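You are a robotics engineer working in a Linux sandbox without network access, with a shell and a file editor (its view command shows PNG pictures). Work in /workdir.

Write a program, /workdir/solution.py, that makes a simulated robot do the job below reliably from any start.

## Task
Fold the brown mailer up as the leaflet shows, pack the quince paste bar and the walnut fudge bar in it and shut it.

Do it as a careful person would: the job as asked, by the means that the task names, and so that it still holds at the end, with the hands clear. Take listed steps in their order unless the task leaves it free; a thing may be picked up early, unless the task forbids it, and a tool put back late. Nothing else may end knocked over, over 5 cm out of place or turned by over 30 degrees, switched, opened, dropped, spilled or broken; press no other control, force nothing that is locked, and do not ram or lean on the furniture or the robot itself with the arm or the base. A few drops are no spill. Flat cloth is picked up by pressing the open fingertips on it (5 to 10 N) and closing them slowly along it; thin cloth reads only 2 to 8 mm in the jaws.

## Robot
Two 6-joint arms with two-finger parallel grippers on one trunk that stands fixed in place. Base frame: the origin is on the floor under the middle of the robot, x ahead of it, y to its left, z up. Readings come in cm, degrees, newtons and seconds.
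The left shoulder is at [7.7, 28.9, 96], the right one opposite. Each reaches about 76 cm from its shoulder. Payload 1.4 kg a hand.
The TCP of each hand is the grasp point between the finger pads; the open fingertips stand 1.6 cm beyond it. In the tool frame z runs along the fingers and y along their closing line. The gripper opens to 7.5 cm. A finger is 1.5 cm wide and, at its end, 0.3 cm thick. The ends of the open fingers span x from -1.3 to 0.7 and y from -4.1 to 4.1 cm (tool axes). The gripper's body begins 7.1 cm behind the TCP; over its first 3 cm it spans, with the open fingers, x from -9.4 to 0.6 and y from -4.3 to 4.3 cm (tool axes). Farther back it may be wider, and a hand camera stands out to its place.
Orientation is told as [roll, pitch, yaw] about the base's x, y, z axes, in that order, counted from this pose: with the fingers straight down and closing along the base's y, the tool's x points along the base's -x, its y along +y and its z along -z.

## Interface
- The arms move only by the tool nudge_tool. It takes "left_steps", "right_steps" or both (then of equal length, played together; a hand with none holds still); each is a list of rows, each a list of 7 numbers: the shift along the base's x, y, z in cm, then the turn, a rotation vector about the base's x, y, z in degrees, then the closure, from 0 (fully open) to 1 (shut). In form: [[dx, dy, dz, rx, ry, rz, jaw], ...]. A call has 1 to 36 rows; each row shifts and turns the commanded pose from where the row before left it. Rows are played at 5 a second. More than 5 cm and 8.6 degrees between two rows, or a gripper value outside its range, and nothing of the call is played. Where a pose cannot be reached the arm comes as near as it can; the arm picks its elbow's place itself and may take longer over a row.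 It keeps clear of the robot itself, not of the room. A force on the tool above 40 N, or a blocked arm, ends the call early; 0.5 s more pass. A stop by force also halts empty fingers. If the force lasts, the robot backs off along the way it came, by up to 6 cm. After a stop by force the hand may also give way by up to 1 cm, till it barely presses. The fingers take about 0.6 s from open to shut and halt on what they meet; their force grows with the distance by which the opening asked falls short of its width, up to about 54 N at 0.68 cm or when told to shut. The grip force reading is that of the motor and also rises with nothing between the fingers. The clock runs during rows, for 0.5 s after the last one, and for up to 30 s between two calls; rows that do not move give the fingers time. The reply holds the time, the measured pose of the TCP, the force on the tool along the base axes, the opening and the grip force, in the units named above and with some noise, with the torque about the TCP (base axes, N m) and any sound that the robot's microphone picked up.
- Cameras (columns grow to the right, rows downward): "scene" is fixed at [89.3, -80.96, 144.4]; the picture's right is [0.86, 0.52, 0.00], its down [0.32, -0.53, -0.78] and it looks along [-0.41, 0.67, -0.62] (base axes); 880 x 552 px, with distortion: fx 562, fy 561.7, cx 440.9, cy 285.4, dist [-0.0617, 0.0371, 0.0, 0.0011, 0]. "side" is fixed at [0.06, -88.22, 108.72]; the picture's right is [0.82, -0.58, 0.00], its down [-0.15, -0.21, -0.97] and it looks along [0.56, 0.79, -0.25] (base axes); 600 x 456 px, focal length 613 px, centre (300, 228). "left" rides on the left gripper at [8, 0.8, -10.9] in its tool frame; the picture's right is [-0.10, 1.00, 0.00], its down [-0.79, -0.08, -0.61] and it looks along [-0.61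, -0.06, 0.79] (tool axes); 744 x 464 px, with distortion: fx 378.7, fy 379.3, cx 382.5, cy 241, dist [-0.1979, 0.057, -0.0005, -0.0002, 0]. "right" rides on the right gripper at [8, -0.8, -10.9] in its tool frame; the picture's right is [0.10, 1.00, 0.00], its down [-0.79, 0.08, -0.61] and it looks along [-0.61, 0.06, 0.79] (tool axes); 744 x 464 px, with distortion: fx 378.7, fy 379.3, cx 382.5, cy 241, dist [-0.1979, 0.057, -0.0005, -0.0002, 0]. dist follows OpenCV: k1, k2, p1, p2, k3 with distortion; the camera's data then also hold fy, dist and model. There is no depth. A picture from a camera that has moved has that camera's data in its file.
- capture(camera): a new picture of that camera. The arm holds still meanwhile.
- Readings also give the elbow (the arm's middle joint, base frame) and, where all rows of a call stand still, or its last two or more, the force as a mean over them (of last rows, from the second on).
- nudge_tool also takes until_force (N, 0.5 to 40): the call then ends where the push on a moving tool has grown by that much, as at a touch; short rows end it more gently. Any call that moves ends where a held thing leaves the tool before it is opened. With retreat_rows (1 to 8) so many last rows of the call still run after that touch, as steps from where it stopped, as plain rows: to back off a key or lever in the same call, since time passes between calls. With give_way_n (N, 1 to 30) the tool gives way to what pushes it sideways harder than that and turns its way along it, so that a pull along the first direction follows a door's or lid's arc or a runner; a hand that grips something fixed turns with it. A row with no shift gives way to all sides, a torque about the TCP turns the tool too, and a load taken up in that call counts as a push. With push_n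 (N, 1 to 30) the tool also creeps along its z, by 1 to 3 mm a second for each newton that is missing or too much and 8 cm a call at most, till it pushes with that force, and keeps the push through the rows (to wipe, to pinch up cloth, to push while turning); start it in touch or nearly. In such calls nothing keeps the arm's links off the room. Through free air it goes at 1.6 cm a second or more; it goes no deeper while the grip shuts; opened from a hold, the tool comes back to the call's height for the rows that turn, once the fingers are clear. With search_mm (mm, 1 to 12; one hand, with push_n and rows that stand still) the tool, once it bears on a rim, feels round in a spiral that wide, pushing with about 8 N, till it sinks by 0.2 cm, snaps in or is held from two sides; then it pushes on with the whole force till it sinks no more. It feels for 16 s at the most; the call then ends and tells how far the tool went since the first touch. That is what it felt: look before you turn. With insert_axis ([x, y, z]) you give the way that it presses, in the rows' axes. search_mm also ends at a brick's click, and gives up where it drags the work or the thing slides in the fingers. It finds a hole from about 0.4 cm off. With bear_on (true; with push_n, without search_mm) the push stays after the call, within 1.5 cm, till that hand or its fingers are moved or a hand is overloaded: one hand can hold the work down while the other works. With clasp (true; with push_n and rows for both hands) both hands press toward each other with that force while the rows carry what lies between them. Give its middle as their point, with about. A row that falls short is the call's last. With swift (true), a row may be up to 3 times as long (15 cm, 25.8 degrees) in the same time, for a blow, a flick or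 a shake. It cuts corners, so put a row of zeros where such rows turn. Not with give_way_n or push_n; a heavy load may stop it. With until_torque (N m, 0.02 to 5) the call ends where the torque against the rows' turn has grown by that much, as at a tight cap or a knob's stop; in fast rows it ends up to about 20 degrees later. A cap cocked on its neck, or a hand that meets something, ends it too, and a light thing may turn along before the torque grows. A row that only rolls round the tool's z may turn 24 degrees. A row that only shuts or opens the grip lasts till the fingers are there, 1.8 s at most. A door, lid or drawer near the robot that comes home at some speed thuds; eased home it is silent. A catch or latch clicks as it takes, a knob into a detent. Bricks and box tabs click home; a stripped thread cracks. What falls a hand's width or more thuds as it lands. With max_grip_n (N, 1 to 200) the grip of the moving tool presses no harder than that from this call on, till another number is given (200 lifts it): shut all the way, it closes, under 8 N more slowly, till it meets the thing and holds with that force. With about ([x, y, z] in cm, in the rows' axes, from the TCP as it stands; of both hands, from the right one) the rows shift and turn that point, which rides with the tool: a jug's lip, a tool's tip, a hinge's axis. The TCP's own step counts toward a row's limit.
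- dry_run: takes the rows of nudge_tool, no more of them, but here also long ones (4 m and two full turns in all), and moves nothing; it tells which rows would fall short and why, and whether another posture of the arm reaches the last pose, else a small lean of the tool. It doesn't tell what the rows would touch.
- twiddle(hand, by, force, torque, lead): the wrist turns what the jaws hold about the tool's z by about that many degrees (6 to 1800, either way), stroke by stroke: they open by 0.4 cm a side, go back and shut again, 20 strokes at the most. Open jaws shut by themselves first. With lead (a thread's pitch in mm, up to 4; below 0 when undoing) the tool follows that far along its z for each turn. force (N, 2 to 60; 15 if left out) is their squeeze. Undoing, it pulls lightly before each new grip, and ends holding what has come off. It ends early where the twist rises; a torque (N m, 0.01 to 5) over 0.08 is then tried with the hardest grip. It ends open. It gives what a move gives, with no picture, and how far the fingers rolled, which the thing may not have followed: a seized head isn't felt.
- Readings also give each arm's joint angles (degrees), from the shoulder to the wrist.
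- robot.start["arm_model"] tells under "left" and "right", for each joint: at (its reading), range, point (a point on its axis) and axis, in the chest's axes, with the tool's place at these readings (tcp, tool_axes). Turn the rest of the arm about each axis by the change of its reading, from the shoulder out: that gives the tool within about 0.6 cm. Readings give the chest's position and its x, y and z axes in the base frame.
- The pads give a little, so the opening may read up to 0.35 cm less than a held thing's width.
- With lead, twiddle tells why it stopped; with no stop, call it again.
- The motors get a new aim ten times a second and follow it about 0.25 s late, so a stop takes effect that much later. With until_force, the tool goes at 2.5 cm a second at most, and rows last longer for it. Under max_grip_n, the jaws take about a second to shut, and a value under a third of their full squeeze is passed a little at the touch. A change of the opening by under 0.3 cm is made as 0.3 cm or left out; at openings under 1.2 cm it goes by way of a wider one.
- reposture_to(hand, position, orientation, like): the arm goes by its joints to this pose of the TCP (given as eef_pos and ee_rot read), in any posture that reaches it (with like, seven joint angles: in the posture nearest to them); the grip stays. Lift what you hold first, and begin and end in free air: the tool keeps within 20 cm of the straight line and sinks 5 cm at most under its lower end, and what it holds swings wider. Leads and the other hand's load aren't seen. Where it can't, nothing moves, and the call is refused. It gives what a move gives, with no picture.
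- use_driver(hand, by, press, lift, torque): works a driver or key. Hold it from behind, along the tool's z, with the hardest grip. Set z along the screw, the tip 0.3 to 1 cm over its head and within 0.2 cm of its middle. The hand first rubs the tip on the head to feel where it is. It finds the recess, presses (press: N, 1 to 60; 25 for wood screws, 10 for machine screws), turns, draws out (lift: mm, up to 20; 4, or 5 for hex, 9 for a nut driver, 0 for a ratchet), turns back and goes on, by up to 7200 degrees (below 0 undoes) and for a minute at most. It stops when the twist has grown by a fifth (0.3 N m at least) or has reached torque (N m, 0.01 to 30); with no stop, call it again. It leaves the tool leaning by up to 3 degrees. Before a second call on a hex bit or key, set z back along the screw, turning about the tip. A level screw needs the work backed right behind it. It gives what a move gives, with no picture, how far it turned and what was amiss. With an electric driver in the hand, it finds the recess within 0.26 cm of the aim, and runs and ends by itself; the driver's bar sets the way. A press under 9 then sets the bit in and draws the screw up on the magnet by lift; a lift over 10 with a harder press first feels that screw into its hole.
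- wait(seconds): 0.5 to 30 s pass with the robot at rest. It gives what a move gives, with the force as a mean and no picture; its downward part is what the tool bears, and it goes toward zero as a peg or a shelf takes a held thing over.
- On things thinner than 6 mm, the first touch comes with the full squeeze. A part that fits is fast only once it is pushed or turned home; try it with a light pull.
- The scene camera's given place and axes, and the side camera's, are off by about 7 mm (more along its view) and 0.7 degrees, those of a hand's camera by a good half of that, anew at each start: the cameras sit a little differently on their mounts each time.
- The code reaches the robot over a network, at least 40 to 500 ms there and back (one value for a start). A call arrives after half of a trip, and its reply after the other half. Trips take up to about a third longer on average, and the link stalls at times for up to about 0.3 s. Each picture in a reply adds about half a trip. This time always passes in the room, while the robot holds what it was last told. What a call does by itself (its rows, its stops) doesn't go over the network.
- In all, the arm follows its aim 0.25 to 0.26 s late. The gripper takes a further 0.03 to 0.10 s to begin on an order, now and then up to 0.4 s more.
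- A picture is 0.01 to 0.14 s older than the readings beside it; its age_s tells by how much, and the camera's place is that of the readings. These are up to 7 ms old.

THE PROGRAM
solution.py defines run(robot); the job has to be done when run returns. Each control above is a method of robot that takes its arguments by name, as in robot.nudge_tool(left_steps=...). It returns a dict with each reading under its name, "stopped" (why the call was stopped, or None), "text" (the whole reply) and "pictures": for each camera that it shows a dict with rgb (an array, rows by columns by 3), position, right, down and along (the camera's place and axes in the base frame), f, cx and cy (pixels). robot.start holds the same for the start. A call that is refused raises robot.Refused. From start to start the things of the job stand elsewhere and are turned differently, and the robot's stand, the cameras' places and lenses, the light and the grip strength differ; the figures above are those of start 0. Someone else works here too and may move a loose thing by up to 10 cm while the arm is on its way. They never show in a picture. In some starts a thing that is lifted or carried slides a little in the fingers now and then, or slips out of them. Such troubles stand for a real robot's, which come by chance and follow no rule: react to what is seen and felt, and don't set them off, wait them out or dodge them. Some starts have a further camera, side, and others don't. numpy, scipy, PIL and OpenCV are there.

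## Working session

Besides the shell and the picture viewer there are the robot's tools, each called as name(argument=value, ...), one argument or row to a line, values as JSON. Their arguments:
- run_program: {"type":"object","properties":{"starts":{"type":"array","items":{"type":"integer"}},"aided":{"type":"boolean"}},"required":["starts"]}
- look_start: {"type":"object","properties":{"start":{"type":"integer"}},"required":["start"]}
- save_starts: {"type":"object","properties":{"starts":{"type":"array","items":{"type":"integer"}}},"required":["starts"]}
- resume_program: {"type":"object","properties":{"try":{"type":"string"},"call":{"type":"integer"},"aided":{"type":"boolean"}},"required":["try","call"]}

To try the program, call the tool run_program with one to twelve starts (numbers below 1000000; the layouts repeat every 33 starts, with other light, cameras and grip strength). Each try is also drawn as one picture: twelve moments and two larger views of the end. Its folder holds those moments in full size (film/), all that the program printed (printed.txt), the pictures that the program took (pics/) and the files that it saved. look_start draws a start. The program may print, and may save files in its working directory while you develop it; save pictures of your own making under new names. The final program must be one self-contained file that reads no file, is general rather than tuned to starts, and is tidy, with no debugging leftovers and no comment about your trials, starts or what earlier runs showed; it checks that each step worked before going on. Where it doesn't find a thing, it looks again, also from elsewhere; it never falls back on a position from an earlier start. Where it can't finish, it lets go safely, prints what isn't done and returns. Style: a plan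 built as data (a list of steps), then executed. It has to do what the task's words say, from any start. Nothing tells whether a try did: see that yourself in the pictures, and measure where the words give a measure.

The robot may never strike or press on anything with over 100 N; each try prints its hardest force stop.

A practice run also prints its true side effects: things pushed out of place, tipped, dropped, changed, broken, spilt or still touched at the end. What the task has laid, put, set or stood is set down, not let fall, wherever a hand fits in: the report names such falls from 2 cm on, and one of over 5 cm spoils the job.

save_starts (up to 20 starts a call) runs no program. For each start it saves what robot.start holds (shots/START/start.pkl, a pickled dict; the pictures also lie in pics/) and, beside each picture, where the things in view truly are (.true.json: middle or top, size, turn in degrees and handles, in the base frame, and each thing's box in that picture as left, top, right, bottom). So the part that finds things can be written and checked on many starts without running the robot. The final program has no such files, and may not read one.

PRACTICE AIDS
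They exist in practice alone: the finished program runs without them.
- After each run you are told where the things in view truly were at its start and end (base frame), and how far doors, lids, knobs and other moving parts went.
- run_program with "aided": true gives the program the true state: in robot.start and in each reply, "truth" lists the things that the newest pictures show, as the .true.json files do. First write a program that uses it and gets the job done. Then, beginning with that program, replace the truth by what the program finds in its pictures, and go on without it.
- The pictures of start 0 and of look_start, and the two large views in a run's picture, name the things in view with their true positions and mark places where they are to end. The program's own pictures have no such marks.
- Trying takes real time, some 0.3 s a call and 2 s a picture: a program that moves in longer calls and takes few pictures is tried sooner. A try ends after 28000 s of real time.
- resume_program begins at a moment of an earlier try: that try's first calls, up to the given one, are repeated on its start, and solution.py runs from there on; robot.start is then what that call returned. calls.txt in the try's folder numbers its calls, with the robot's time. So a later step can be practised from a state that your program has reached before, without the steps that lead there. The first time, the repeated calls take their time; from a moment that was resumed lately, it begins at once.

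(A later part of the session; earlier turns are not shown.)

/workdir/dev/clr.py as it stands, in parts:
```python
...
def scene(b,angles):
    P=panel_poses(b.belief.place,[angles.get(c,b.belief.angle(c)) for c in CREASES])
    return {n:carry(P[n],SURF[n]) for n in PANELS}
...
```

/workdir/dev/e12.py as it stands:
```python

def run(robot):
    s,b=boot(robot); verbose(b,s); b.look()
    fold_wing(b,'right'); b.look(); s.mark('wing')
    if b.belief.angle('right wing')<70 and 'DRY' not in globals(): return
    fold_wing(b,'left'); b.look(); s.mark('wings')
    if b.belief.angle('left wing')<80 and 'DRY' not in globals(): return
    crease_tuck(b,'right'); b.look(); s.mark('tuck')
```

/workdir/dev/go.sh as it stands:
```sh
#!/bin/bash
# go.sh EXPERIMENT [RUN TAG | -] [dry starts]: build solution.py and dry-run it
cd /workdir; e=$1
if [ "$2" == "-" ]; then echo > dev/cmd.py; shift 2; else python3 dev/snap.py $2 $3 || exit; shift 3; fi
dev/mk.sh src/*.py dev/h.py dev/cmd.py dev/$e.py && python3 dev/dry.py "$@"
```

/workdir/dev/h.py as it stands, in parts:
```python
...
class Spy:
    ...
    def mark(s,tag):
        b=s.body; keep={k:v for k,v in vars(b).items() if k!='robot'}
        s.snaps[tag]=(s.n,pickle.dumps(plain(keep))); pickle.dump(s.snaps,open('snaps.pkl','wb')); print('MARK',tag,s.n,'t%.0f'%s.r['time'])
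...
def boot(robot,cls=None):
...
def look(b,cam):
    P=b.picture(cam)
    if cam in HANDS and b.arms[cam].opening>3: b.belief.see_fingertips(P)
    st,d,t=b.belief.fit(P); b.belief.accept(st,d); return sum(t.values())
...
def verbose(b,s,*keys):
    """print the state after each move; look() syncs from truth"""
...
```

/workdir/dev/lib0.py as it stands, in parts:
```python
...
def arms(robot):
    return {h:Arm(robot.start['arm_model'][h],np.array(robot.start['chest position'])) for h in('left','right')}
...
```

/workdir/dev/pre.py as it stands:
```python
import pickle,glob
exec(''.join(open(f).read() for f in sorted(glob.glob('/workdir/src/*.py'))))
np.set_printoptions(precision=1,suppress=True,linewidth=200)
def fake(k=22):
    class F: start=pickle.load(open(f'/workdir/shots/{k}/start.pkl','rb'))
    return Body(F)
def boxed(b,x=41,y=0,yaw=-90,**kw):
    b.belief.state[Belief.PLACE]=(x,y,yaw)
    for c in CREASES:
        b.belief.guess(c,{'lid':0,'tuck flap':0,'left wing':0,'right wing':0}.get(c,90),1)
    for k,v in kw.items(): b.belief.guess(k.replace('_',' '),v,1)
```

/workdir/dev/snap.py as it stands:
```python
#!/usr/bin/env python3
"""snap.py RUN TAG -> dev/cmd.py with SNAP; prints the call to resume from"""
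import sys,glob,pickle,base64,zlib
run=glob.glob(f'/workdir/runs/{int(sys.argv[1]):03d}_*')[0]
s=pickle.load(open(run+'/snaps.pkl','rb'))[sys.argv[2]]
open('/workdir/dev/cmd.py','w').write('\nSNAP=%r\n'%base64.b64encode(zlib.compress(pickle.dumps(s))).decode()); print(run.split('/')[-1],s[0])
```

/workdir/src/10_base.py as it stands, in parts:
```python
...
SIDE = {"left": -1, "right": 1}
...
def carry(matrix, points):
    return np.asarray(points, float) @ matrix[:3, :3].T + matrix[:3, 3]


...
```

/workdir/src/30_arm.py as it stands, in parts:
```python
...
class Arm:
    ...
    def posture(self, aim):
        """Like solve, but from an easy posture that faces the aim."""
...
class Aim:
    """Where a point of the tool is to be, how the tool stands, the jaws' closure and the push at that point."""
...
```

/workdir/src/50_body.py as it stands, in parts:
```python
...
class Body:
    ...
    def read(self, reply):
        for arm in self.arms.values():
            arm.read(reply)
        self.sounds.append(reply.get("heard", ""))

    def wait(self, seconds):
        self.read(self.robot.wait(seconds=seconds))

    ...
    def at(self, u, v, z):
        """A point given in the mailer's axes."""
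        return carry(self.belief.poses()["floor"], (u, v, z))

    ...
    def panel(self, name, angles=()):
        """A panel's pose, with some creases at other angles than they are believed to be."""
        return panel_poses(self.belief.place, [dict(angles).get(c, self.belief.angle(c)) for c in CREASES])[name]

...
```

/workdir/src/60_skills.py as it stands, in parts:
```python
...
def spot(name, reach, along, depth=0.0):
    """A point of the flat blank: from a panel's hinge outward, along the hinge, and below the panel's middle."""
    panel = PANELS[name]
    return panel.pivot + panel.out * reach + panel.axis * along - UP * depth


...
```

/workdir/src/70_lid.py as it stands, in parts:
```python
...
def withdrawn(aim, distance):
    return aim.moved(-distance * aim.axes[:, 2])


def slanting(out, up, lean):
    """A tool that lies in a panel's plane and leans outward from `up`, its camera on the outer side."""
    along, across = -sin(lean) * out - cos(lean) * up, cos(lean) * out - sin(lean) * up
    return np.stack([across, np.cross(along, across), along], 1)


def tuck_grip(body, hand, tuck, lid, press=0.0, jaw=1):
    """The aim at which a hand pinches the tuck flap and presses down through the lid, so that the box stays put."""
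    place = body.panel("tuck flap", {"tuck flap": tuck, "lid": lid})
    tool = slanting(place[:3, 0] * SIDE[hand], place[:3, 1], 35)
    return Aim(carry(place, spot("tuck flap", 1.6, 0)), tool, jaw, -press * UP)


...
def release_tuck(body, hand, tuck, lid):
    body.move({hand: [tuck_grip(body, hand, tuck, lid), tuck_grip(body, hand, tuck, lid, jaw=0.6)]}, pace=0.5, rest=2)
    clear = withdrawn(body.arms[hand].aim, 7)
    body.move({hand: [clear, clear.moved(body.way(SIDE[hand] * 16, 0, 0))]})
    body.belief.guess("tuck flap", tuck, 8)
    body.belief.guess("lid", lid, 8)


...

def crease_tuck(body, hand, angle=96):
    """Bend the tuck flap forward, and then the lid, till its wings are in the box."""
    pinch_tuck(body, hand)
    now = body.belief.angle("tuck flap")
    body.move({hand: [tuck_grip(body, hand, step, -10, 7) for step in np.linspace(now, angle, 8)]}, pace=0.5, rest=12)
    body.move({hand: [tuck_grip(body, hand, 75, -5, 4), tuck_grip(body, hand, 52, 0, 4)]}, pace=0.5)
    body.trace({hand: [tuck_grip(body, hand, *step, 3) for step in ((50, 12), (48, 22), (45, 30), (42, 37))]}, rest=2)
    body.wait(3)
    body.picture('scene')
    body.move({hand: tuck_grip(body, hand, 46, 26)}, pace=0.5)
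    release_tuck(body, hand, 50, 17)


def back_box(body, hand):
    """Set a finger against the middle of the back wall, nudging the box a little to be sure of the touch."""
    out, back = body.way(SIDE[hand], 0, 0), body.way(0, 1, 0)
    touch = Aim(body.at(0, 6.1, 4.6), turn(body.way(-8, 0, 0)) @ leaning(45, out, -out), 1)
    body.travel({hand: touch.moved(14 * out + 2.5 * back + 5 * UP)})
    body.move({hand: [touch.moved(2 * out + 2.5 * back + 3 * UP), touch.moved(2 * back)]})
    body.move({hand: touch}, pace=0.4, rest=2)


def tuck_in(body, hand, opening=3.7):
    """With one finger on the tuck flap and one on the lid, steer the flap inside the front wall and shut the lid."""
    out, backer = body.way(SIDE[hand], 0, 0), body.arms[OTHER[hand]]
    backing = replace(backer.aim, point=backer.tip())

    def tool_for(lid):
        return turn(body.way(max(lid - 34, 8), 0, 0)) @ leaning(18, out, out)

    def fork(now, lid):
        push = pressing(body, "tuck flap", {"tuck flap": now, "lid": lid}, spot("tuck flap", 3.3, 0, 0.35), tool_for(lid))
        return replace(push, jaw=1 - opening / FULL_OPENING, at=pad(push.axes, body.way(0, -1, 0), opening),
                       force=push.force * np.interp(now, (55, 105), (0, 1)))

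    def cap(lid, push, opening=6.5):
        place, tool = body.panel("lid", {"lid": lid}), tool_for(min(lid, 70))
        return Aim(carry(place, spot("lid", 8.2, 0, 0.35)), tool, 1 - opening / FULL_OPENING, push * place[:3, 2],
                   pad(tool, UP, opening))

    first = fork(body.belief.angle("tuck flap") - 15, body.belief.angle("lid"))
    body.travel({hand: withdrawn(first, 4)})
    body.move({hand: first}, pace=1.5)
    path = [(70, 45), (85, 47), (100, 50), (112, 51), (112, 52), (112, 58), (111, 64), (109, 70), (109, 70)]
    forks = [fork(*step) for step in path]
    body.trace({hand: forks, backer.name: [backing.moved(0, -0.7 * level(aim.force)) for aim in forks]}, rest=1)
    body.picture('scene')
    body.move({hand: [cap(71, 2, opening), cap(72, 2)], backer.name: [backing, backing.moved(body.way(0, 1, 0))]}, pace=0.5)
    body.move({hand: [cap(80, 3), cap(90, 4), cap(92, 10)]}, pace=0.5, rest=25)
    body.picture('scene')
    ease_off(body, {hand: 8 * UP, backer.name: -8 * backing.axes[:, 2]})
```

```bash
cd /workdir; cat > /tmp/r.py <<'E'
exec(open('/workdir/dev/pre.py').read()); b=fake(); np.set_printoptions(precision=0)
for x in (39,41,43):
  boxed(b,x)
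  for lean in (35,50):
    o=[]; hand='right'
    for t,l in ((0,0),(0,-10),(15,-5),(96,-10),(42,37)):
        place = b.panel("tuck flap", {"tuck flap": t, "lid": l}); a=Aim(carry(place, spot("tuck flap", 1.6, 0)),slanting(place[:3, 0] * SIDE[hand], place[:3, 1], lean),1)
        j,m=b.arms['right'].posture(a); j2,m2=b.arms['right'].posture(withdrawn(a,6)); o.append('%s %.1f %.1f'%(j[2:],m,m2))
    print(x,lean,' | '.join(o))
E
python3 /tmp/r.py
```

```text
39 35 [ 69.  56.  61. -54.] 0.0 0.0 | [ 33.  81.  55. -56.] 0.0 2.2 | [ 82.  42.  66. -55.] 0.0 0.0 | [142. -86. 102. -87.] 0.0 4.5 | [154. -84. 114. -80.] 0.0 1.5
39 50 [ 85.  38.  47. -53.] 0.0 0.0 | [ 63.  57.  42. -54.] 0.0 0.0 | [ 95.  26.  51. -55.] 0.0 0.0 | [145. -87.  78. -87.] 1.1 7.4 | [159. -87.  90. -82.] 4.1 10.0
41 35 [ 60.  60.  60. -55.] 0.0 0.0 | [  7.  87.  55. -57.] 0.9 4.5 | [ 75.  45.  65. -56.] 0.0 0.0 | [139. -83.  99. -87.] 0.0 3.1 | [152. -83. 111. -80.] 0.0 1.0
41 50 [ 78.  42.  46. -54.] 0.0 0.0 | [ 52.  62.  41. -55.] 0.0 0.0 | [ 89.  29.  50. -56.] 0.0 0.0 | [141. -86.  76. -88.] 0.0 5.2 | [156. -87.  86. -82.] 2.5 8.8
43 35 [ 50.  65.  60. -56.] 0.0 0.0 | [  3.  87.  55. -58.] 2.2 6.3 | [ 68.  48.  65. -57.] 0.0 0.0 | [135. -81.  97. -87.] 0.0 1.7 | [149. -81. 107. -81.] 0.0 0.3
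43 50 [ 71.  45.  46. -55.] 0.0 0.0 | [ 37.  70.  41. -56.] 0.0 3.1 | [ 82.  32.  50. -57.] 0.0 0.0 | [137. -83.  74. -88.] 0.0 3.2 | [153. -87.  83. -82.] 1.0 6.6
```

```bash
cd /workdir; python3 - <<'E'
s=open('src/70_lid.py').read()
s=s.replace('''body.panel("tuck flap", {"tuck flap": tuck, "lid": lid})
    tool = slanting(place[:3, 0] * SIDE[hand], place[:3, 1], 35)''','''body.panel("tuck flap", {"tuck flap": max(tuck, 8 - lid), "lid": lid})
    tool = slanting(place[:3, 0] * SIDE[hand], place[:3, 1], 38)''').replace('(45, 30), (42, 37))','(45, 30), (41, 36))')
open('src/70_lid.py','w').write(s)
E
dev/go.sh e12 48 bars
```

```text
048_start22 286
22 dry ok 85 s []
```

resume_program(
  try="048_start22",
  call=286,
  aided=true,
)

```text
start 22: the program crashed; ended at 719 s after 46 calls; force stops 0; side effects: sweets box flap is still touched; picture: runs/055_start22/film.png
truly, at the start (base frame, cm): brown mailer middle [42.1, -17.7, 74.1], turned 6.0 degrees; quince paste bar middle [35.1, 20.1, 74.9], turned -131.0 degrees; brown mailer inside top [42.0, -17.3, 74.3], turned 6.0 degrees; walnut fudge bar middle [43.0, -50.0, 74.8], turned -104.0 degrees; brown mailer left lid wing middle [30.0, -1.5, 74.1], turned to 0.0 degrees (shut 90.0, open 0.0); brown mailer tuck flap middle [39.6, 7.6, 74.1], turned to -0.0 degrees (shut 90.0, open 0.0); brown mailer left back ear middle [29.8, -10.3, 74.1], turned to 0.0 degrees (shut 90.0, open 0.0); brown mailer lid middle [40.4, -0.5, 74.1], turned to -0.0 degrees (shut 90.0, open 0.0); brown mailer back wall middle [41.2, -9.0, 74.1], turned to -0.0 degrees (shut 90.0, open 0.0); brown mailer left outer wall middle [29.7, -18.9, 74.1], turned to -0.0 degrees (shut 90.0, open 0.0); brown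 mailer left wall top middle [26.4, -19.2, 74.1], turned to -0.0 degrees (shut 90.0, open 0.0); brown mailer left inner wall middle [23.1, -19.6, 74.1], turned to -0.0 degrees (shut 90.0, open 0.0); brown mailer right lid wing middle [50.8, 0.5, 74.1], turned to 0.0 degrees (shut 90.0, open 0.0); brown mailer right back ear middle [52.7, -8.1, 74.1], turned to 0.0 degrees (shut 90.0, open 0.0); brown mailer left front ear middle [31.5, -27.3, 74.1], turned to -0.0 degrees (shut 90.0, open 0.0); brown mailer front wall middle [42.9, -26.3, 74.1], turned to 0.0 degrees (shut 90.0, open 0.0)
truly, at the end (base frame, cm): brown mailer middle [40.9, -0.1, 74.1], turned -90.0 degrees; quince paste bar middle [41.3, -0.1, 75.2], turned 90.0 degrees; walnut fudge bar middle [41.8, 0.6, 77.0], turned 88.0 degrees; brown mailer tuck flap middle [46.8, -0.2, 93.9], turned to 12.6 degrees (shut 90.0, open 0.0); brown mailer lid middle [46.9, -0.2, 85.7], turned to -5.2 degrees (shut 90.0, open 0.0); brown mailer right lid wing middle [44.6, -8.4, 86.0], turned to 88.1 degrees (shut 90.0, open 0.0); brown mailer left lid wing middle [44.7, 8.1, 86.0], turned to 89.4 degrees (shut 90.0, open 0.0); brown mailer back wall middle [46.5, -0.2, 77.2], turned to 91.2 degrees (shut 90.0, open 0.0); brown mailer right wall top middle [40.9, -9.2, 80.3], turned to 81.1 degrees (shut 90.0, open 0.0); brown mailer left wall top middle [41.0, 8.9, 80.3], turned to 80.6 degrees (shut 90.0, open 0.0); brown mailer right inner wall middle [40.9, -8.8, 77.4], turned to 98.1 degrees (shut 90.0, open 0.0); brown mailer right outer wall middle [40.9, -9.5, 77.2], turned to 89.6 degrees (shut 90.0, open 0.0); brown mailer left inner wall middle [41.0, 8.5, 77.4], turned to 98.6 degrees (shut 90.0,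 open 0.0); brown mailer front wall middle [35.3, -0.1, 77.2], turned to 89.5 degrees (shut 90.0, open 0.0); brown mailer left outer wall middle [41.0, 9.2, 77.2], turned to 89.6 degrees (shut 90.0, open 0.0); brown mailer right front ear middle [37.7, -9.1, 77.1], turned to 89.5 degrees (shut 90.0, open 0.0)
truly, parts that move: brown mailer left lid wing turns from 90 (shut) to 0 (open) degrees: 0 at the start, -1.1 to 151.9 on the way, 89.4 at the end; brown mailer tuck flap turns from 90 (shut) to 0 (open) degrees: -0 at the start, -0 to 15.6 on the way, 12.6 at the end; brown mailer left back ear turns from 90 (shut) to 0 (open) degrees: 0 at the start, 0 to 0 on the way, 0 at the end; brown mailer lid turns from 90 (shut) to 0 (open) degrees: -0 at the start, -9.9 to -0 on the way, -5.2 at the end; brown mailer back wall turns from 90 (shut) to 0 (open) degrees: -0 at the start, -0 to 91.3 on the way, 91.2 at the end; brown mailer left outer wall turns from 90 (shut) to 0 (open) degrees: -0 at the start, -0 to 89.6 on the way, 89.6 at the end; brown mailer left wall top turns from 90 (shut) to 0 (open) degrees: -0 at the start, -0 to 80.6 on the way, 80.6 at the end; brown mailer left inner wall turns from 90 (shut) to 0 (open) degrees: -0 at the start, -0 to 98.7 on the way, 98.6 at the end
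4 r(12.4 6.0 12.5)e(0.1 0.4 -0.4)F(-1 4 -1) Rwing=10
295 r(12.0 4.2 12.6)e(0.2 0.3 -0.3)F(2 4 -3) Rwing=26
296 r(10.7 2.5 13.1)e(-0.0 -0.2 0.1)F(2 2 -1) Rwing=56
297 r(9.1 1.7 13.0)e(-0.1 -0.2 0.0)F(2 2 -2) Rwing=80
298 r(7.4 1.7 13.2)e(-0.2 -0.2 0.2)F(2 1 -0) Rwing=105
299 r(5.9 2.9 13.4)e(-0.1 0.4 0.4)F(2 -3 -0) Rwing=134
300 r(5.5 2.9 12.7)e(0.0 -0.0 -0.2)F(0 -1 0) Rwing=138
301 r(5.0 3.5 12.7)e(0.2 -0.0 -0.2)F(1 2 -1) Rwing=149
304  Rwing=88
306  lid=-7
look M(41.0,-0.1,74.1 y-91 t0) bwall=91 fwall=89? Lfear=90 Lin=99 Lout=90 Ltop=81 lid=-7 Rfear=90 Rin=98 Rwing=88 Rout=90 Rtop=81 tuck=10
MARK wing 308 t656
311  tuck=14
312 r(-0.1 5.8 18.6)e(-0.1 0.8 -0.2)F(-0 -0 7) lid=-2 tuck=11
315 l(-12.2 5.2 12.7)e(0.1 0.1 -0.2)F(-0 4 -1) Lwing=11
316 l(-12.0 3.8 12.7)e(-0.1 0.4 -0.2)F(-1 4 -1) Lwing=27
317 l(-10.9 2.0 12.7)e(-0.1 -0.1 -0.1)F(-3 3 -2) Lwing=56
318 l(-9.2 1.1 12.9)e(0.0 -0.3 0.1)F(-2 1 -1) Lwing=81
319 l(-7.5 1.3 13.0)e(0.1 -0.0 0.2)F(-3 3 -0) Lwing=106
320 l(-6.0 2.2 13.3)e(-0.0 0.3 0.5)F(-2 -2 1) Lwing=132
321 l(-5.5 2.5 12.5)e(-0.1 0.1 -0.3)F(-1 1 -1) Lwing=138
322 l(-5.1 3.2 12.5)e(-0.2 0.1 -0.3)F(-0 -0 -2) Lwing=152
325  Lwing=89
327  lid=-6
look M(40.9,-0.1,74.1 y-90 t0) bwall=91 fwall=90? Lfear=90 Lin=99 Lwing=89 Lout=90 Ltop=81 lid=-6 Rfear=90 Rin=98 Rwing=88 Rout=90 Rtop=81 tuck=11
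MARK wings 329 t710
332  tuck=13
Traceback (most recent call last):
  File "solution.py", line 1319, in run
    crease_tuck(b,'right'); b.look(); s.mark('tuck')
    ~~~~~~~~~~~^^^^^^^^^^^
  File "solution.py", line 1153, in crease_tuck
    body.move({hand: [tuck_grip(body, hand, step, -10, 7) for step in np.linspace(now, angle, 8)]}, pace=0.5, rest=12)
    ~~~~~~~~~^^^^^^^^^^^^^^^^^^^^^^^^^^^^^^^^^^^^^^^^^^^^^^^^^^^^^^^^^^^^^^^^^^^^^^^^^^^^^^^^^^^^^^^^^^^^^^^^^^^^^^^^^
  File "solution.py", line 1292, in mv
    move(routes,*a,**k); o=[]; W=want.pop(0) if want else None
    ~~~~^^^^^^^^^^^^^^^
  File "solution.py", line 608, in move
    commands.append([(arm.command_for(aim), aim.jaw) for arm, aim in zip(arms, aims)])
                      ~~~~~~~~~~~~~~~^^^^^
  File "solution.py", line 263, in command_for
    raise Trouble(f"the {self.name} hand cannot reach {np.round(aim.point, 1)}")
<run_path>.Trouble: the right hand cannot reach [46.2 -0.  91.1]
```

```bash
cd /workdir
cat > /tmp/r.py <<'E'
exec(open('/workdir/dev/pre.py').read()); b=fake(); np.set_printoptions(precision=0)
for x in (39,41,43):
  boxed(b,x)
  for lean in (30,38):
    o=[]; hand='right'
    for t,l in ((8,0),(95,-15),(95,-20),(45,25),(40,30),(36,36)):
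        place = b.panel("tuck flap", {"tuck flap": t, "lid": l}); a=Aim(carry(place, spot("tuck flap", 1.6, 0)),slanting(place[:3, 0] * SIDE[hand], place[:3, 1], lean),1)
        j,m=b.arms['right'].posture(a); o.append('%s %.1f'%(j[2:4],m))
    print(x,lean,' | '.join(o))
E
python3 /tmp/r.py
```

```text
39 30 [76. 49.] 0.0 | [139. -71.] 0.0 | [136. -61.] 0.0 | [147. -55.] 0.0 | [148. -57.] 0.0 | [150. -63.] 0.0
39 38 [85. 41.] 0.0 | [141. -75.] 0.0 | [139. -65.] 0.0 | [151. -62.] 0.0 | [152. -64.] 0.0 | [154. -70.] 0.0
41 30 [70. 52.] 0.0 | [135. -69.] 0.0 | [132. -59.] 0.0 | [144. -55.] 0.0 | [146. -56.] 0.0 | [148. -63.] 0.0
41 38 [78. 43.] 0.0 | [138. -73.] 0.0 | [135. -63.] 0.0 | [148. -61.] 0.0 | [150. -63.] 0.0 | [152. -69.] 0.0
43 30 [62. 56.] 0.0 | [131. -67.] 0.0 | [129. -57.] 0.0 | [142. -54.] 0.0 | [143. -56.] 0.0 | [145. -62.] 0.0
43 38 [71. 47.] 0.0 | [134. -70.] 0.0 | [131. -61.] 0.0 | [145. -60.] 0.0 | [147. -61.] 0.0 | [149. -68.] 0.0
```

```bash
cd /workdir; python3 - <<'E'
s=open('src/70_lid.py').read()
s=s.replace('angle=96):','angle=95):').replace('tuck_grip(body, hand, step, -10, 7) for step in np.linspace(now, angle, 8)]','tuck_grip(body, hand, *step, 7) for step in np.linspace((now, -3), (angle, -15), 8)]')
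s=s.replace('((50, 12), (48, 22), (45, 30), (41, 36))','((48, 12), (45, 22), (42, 29), (38, 35))').replace('tuck_grip(body, hand, 75, -5, 4)','tuck_grip(body, hand, 75, -8, 4)').replace('release_tuck(body, hand, 50, 17)','release_tuck(body, hand, 48, 16)').replace('tuck_grip(body, hand, 46, 26)','tuck_grip(body, hand, 43, 26)')
s=s.replace('path = [(70, 45), (85, 47), (100, 50), (112, 51), (112, 52), (112, 58), (111, 64), (109, 70), (109, 70)]','path = [(54, 26), (59, 37), (67, 45), (80, 47), (95, 49), (107, 51), (112, 52), (112, 58), (111, 64), (109, 70), (109, 70)]')
s=s.replace('max(lid - 34, 8)','max(lid - 34, 12)').replace('body.at(0, 6.1, 4.6)','body.at(0, 6.1, 5)')
open('src/70_lid.py','w').write(s)
open('dev/e12.py','w').write('''
def run(robot):
    s,b=boot(robot); verbose(b,s); b.look()
    crease_tuck(b,'right'); b.look(); s.mark('tuck')
    back_box(b,'left'); b.look(); s.mark('backed'); tuck_in(b,'right'); b.look(); b.wait(10); b.look(); s.mark('shut')
''')
E
dev/go.sh e12 55 wings
```

```text
055_start22 329
22 dry ok 52 s []
```

resume_program(
  try="055_start22",
  call=329,
  aided=true,
)

```text
start 22: the program ran to its end; ended at 808 s after 41 calls; force stops 0; side effects: none; picture: runs/056_start22/film.png
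truly, at the start (base frame, cm): brown mailer middle [42.1, -17.7, 74.1], turned 6.0 degrees; quince paste bar middle [35.1, 20.1, 74.9], turned -131.0 degrees; brown mailer inside top [42.0, -17.3, 74.3], turned 6.0 degrees; walnut fudge bar middle [43.0, -50.0, 74.8], turned -104.0 degrees; brown mailer left lid wing middle [30.0, -1.5, 74.1], turned to 0.0 degrees (shut 90.0, open 0.0); brown mailer tuck flap middle [39.6, 7.6, 74.1], turned to -0.0 degrees (shut 90.0, open 0.0); brown mailer left back ear middle [29.8, -10.3, 74.1], turned to 0.0 degrees (shut 90.0, open 0.0); brown mailer lid middle [40.4, -0.5, 74.1], turned to -0.0 degrees (shut 90.0, open 0.0); brown mailer back wall middle [41.2, -9.0, 74.1], turned to -0.0 degrees (shut 90.0, open 0.0); brown mailer left outer wall middle [29.7, -18.9, 74.1], turned to -0.0 degrees (shut 90.0, open 0.0); brown mailer left wall top middle [26.4, -19.2, 74.1], turned to -0.0 degrees (shut 90.0, open 0.0); brown mailer left inner wall middle [23.1, -19.6, 74.1], turned to -0.0 degrees (shut 90.0, open 0.0); brown mailer right lid wing middle [50.8, 0.5, 74.1], turned to 0.0 degrees (shut 90.0, open 0.0); brown mailer right back ear middle [52.7, -8.1, 74.1], turned to 0.0 degrees (shut 90.0, open 0.0); brown mailer left front ear middle [31.5, -27.3, 74.1], turned to -0.0 degrees (shut 90.0, open 0.0); brown mailer front wall middle [42.9, -26.3, 74.1], turned to 0.0 degrees (shut 90.0, open 0.0)
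truly, at the end (base frame, cm): brown mailer middle [40.3, 0.3, 74.1], turned -79.0 degrees; quince paste bar middle [40.5, 0.3, 75.2], turned 98.0 degrees; walnut fudge bar middle [40.9, 1.1, 77.0], turned 97.0 degrees; brown mailer lid middle [40.4, 0.3, 80.0], turned to 91.5 degrees (shut 90.0, open 0.0); brown mailer front wall middle [34.7, -0.7, 77.2], turned to 89.4 degrees (shut 90.0, open 0.0); brown mailer back wall middle [45.8, 1.4, 77.2], turned to 90.9 degrees (shut 90.0, open 0.0); brown mailer tuck flap middle [35.0, -0.7, 77.1], turned to 88.1 degrees (shut 90.0, open 0.0); brown mailer left wall top middle [38.6, 9.2, 80.3], turned to 80.7 degrees (shut 90.0, open 0.0); brown mailer left lid wing middle [38.8, 8.4, 77.8], turned to 89.3 degrees (shut 90.0, open 0.0); brown mailer left inner wall middle [38.7, 8.8, 77.4], turned to 98.5 degrees (shut 90.0, open 0.0); brown mailer left outer wall middle [38.5, 9.5, 77.2], turned to 89.6 degrees (shut 90.0, open 0.0); brown mailer right wall top middle [42.0, -8.5, 80.3], turned to 81.1 degrees (shut 90.0, open 0.0); brown mailer right front ear middle [38.9, -9.1, 77.1], turned to 89.5 degrees (shut 90.0, open 0.0); brown mailer right lid wing middle [41.9, -7.7, 77.8], turned to 89.0 degrees (shut 90.0, open 0.0); brown mailer right inner wall middle [41.9, -8.2, 77.4], turned to 98.1 degrees (shut 90.0, open 0.0); brown mailer right outer wall middle [42.1, -8.9, 77.2], turned to 89.6 degrees (shut 90.0, open 0.0)
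truly, parts that move: brown mailer left lid wing turns from 90 (shut) to 0 (open) degrees: 0 at the start, -1.1 to 151.9 on the way, 89.3 at the end; brown mailer tuck flap turns from 90 (shut) to 0 (open) degrees: -0 at the start, -0 to 107.5 on the way, 88.1 at the end; brown mailer left back ear turns from 90 (shut) to 0 (open) degrees: 0 at the start, 0 to 0 on the way, 0 at the end; brown mailer lid turns from 90 (shut) to 0 (open) degrees: -0 at the start, -11.3 to 91.5 on the way, 91.5 at the end; brown mailer back wall turns from 90 (shut) to 0 (open) degrees: -0 at the start, -0 to 91.3 on the way, 90.9 at the end; brown mailer left outer wall turns from 90 (shut) to 0 (open) degrees: -0 at the start, -0 to 90.4 on the way, 89.6 at the end; brown mailer left wall top turns from 90 (shut) to 0 (open) degrees: -0 at the start, -0 to 80.7 on the way, 80.7 at the end; brown mailer left inner wall turns from 90 (shut) to 0 (open) degrees: -0 at the start, -0 to 98.7 on the way, 98.5 at the end
-6 Rfear=90 Rin=98 Rwing=88 Rout=90 Rtop=81 tuck=11
331  bwall=91 Lfear=90 Lin=99 Lwing=89 Lout=90 Ltop=81 lid=-6 Rfear=90 Rin=98 Rwing=88 Rout=90 Rtop=81 tuck=11 M(40.9,-0.1,74.1 y-90 t0)
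332  fwall=90
333  tuck=13
334 r(0.3 7.0 17.9)e(0.3 0.5 0.8)F(2 0 9) lid=-11 tuck=94
335 r(0.5 4.7 18.0)e(0.5 0.7 -0.1)F(-2 2 1) lid=0 tuck=52
336 r(0.4 2.1 17.7)e(0.4 0.5 0.0)F(0 2 4) lid=11 tuck=49 M(40.5,-0.1,74.1 y-91 t0)
337 r(0.4 0.1 17.2)e(0.4 0.4 0.3)F(1 2 5) lid=20
338 r(0.3 -1.3 16.6)e(0.3 0.2 0.4)F(2 -0 6) lid=28 tuck=45 M(40.2,0.0,74.1 y-92 t0)
339 r(0.1 -2.5 15.9)e(0.1 -0.0 0.3)F(3 -1 5) lid=35 tuck=40
342  lid=24 tuck=46 M(40.3,0.3,74.1 y-91 t0)
343  lid=16 tuck=49
look M(40.2,0.3,74.1 y-90 t0) bwall=91 fwall=90? Lfear=90 Lin=99 Lwing=89 Lout=90 Ltop=81 lid=16 Rfear=90 Rin=98 Rwing=88 Rout=90 Rtop=81 tuck=49
MARK tuck 345 t749
348  M(39.3,0.2,74.1 y-85 t0)
look M(39.3,0.2,74.1 y-85 t0) bwall=91 fwall=90 Lfear=90 Lin=99 Lwing=89 Lout=90 Ltop=81 lid=16 Rfear=90? Rin=98 Rwing=88 Rout=90 Rtop=81 tuck=49?
MARK backed 349 t756
352  lid=26 tuck=54
353 r(0.0 -4.1 14.9)e(0.0 0.4 0.1)F(-0 1 2) l(0.4 7.2 4.9)e(0.1 0.1 0.1)F(-0 -1 1) lid=38 tuck=58
354 r(0.1 -5.4 12.8)e(0.1 -0.0 -0.1)F(-1 1 1) l(0.3 7.1 4.6)e(-0.0 -0.1 -0.2)F(0 1 2) lid=49 tuck=61
355 r(0.1 -5.7 11.8)e(0.1 -0.3 -0.1)F(-0 -1 3) l(0.2 6.7 4.6)e(-0.1 -0.4 -0.2)F(-0 -1 0) lid=52 tuck=70
356 r(0.3 -5.0 10.9)e(0.3 -0.0 0.1)F(1 -3 5) l(0.3 6.8 4.8)e(-0.1 -0.4 -0.1)F(-1 1 1) lid=55 tuck=84 M(39.4,0.3,74.1 y-83 t0)
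357 r(0.4 -3.5 10.3)e(0.4 1.0 0.2)F(2 -3 5) l(0.4 6.7 4.9)e(0.1 -0.4 0.1)F(-1 -1 2) tuck=104 M(40.1,0.3,74.1 y-79 t0)
358 r(0.4 -3.4 9.9)e(0.4 0.9 0.1)F(-0 -2 3) l(0.4 6.7 4.9)e(0.1 -0.5 0.1)F(-2 1 2) lid=57 tuck=108
359 r(-0.1 -3.7 9.6)e(-0.1 1.0 0.8)F(-0 -0 1) l(0.4 6.8 4.9)e(0.0 -0.4 0.1)F(-1 0 2) 
360 r(-0.3 -4.1 8.8)e(-0.3 0.8 1.1)F(1 -0 2) l(0.4 6.7 4.9)e(0.0 -0.4 0.1)F(-1 -2 2) lid=61 tuck=104
361 r(-0.9 -4.4 7.8)e(-0.9 0.7 1.2)F(1 0 2) l(0.4 6.7 4.8)e(-0.0 -0.4 -0.0)F(-1 -3 2) lid=67
362 r(-0.9 -4.5 7.6)e(-0.9 0.6 1.0)F(-0 1 2) l(0.3 6.8 4.7)e(-0.0 -0.4 -0.1)F(-2 -4 3) 
364 r(0.2 -2.0 8.7)e(0.2 0.1 -0.4)F(-0 2 2) lid=77 tuck=100
365 r(0.3 -2.4 6.5)e(0.3 0.2 0.3)F(1 -4 14) lid=92 tuck=88
look M(40.3,0.3,74.1 y-79 t0) bwall=91 fwall=89 Lfear=90 Lin=98 Lwing=89 Lout=90 Ltop=81 lid=92 Rfear=90 Rin=98 Rwing=89 Rout=90? Rtop=81 tuck=88
look M(40.3,0.3,74.1 y-79 t0) bwall=91 fwall=89 Lfear=90 Lin=98 Lwing=89 Lout=90 Ltop=81 lid=92 Rfear=90 Rin=98 Rwing=89 Rout=90? Rtop=81 tuck=88
MARK shut 370 t807
```

```bash
cd /workdir; ls runs/056_start22/pics; python3 - <<'E'
import cv2,glob,numpy as np
fs=sorted(glob.glob('runs/056_start22/pics/*scene.png'))
ims=[cv2.resize(cv2.imread(f)[150:420,250:650],None,fx=1.5,fy=1.5) for f in fs[-6:]]
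cv2.imwrite('view/s.jpg',np.vstack([np.hstack(ims[:3]),np.hstack(ims[3:])]))
E
```

```text
391_scene.json
391_scene.png
392_scene.json
392_scene.png
403_scene.json
403_scene.png
407_scene.json
407_scene.png
411_scene.json
411_scene.png
425_scene.json
425_scene.png
428_scene.json
428_scene.png
430_scene.json
430_scene.png
432_scene.json
432_scene.png
```

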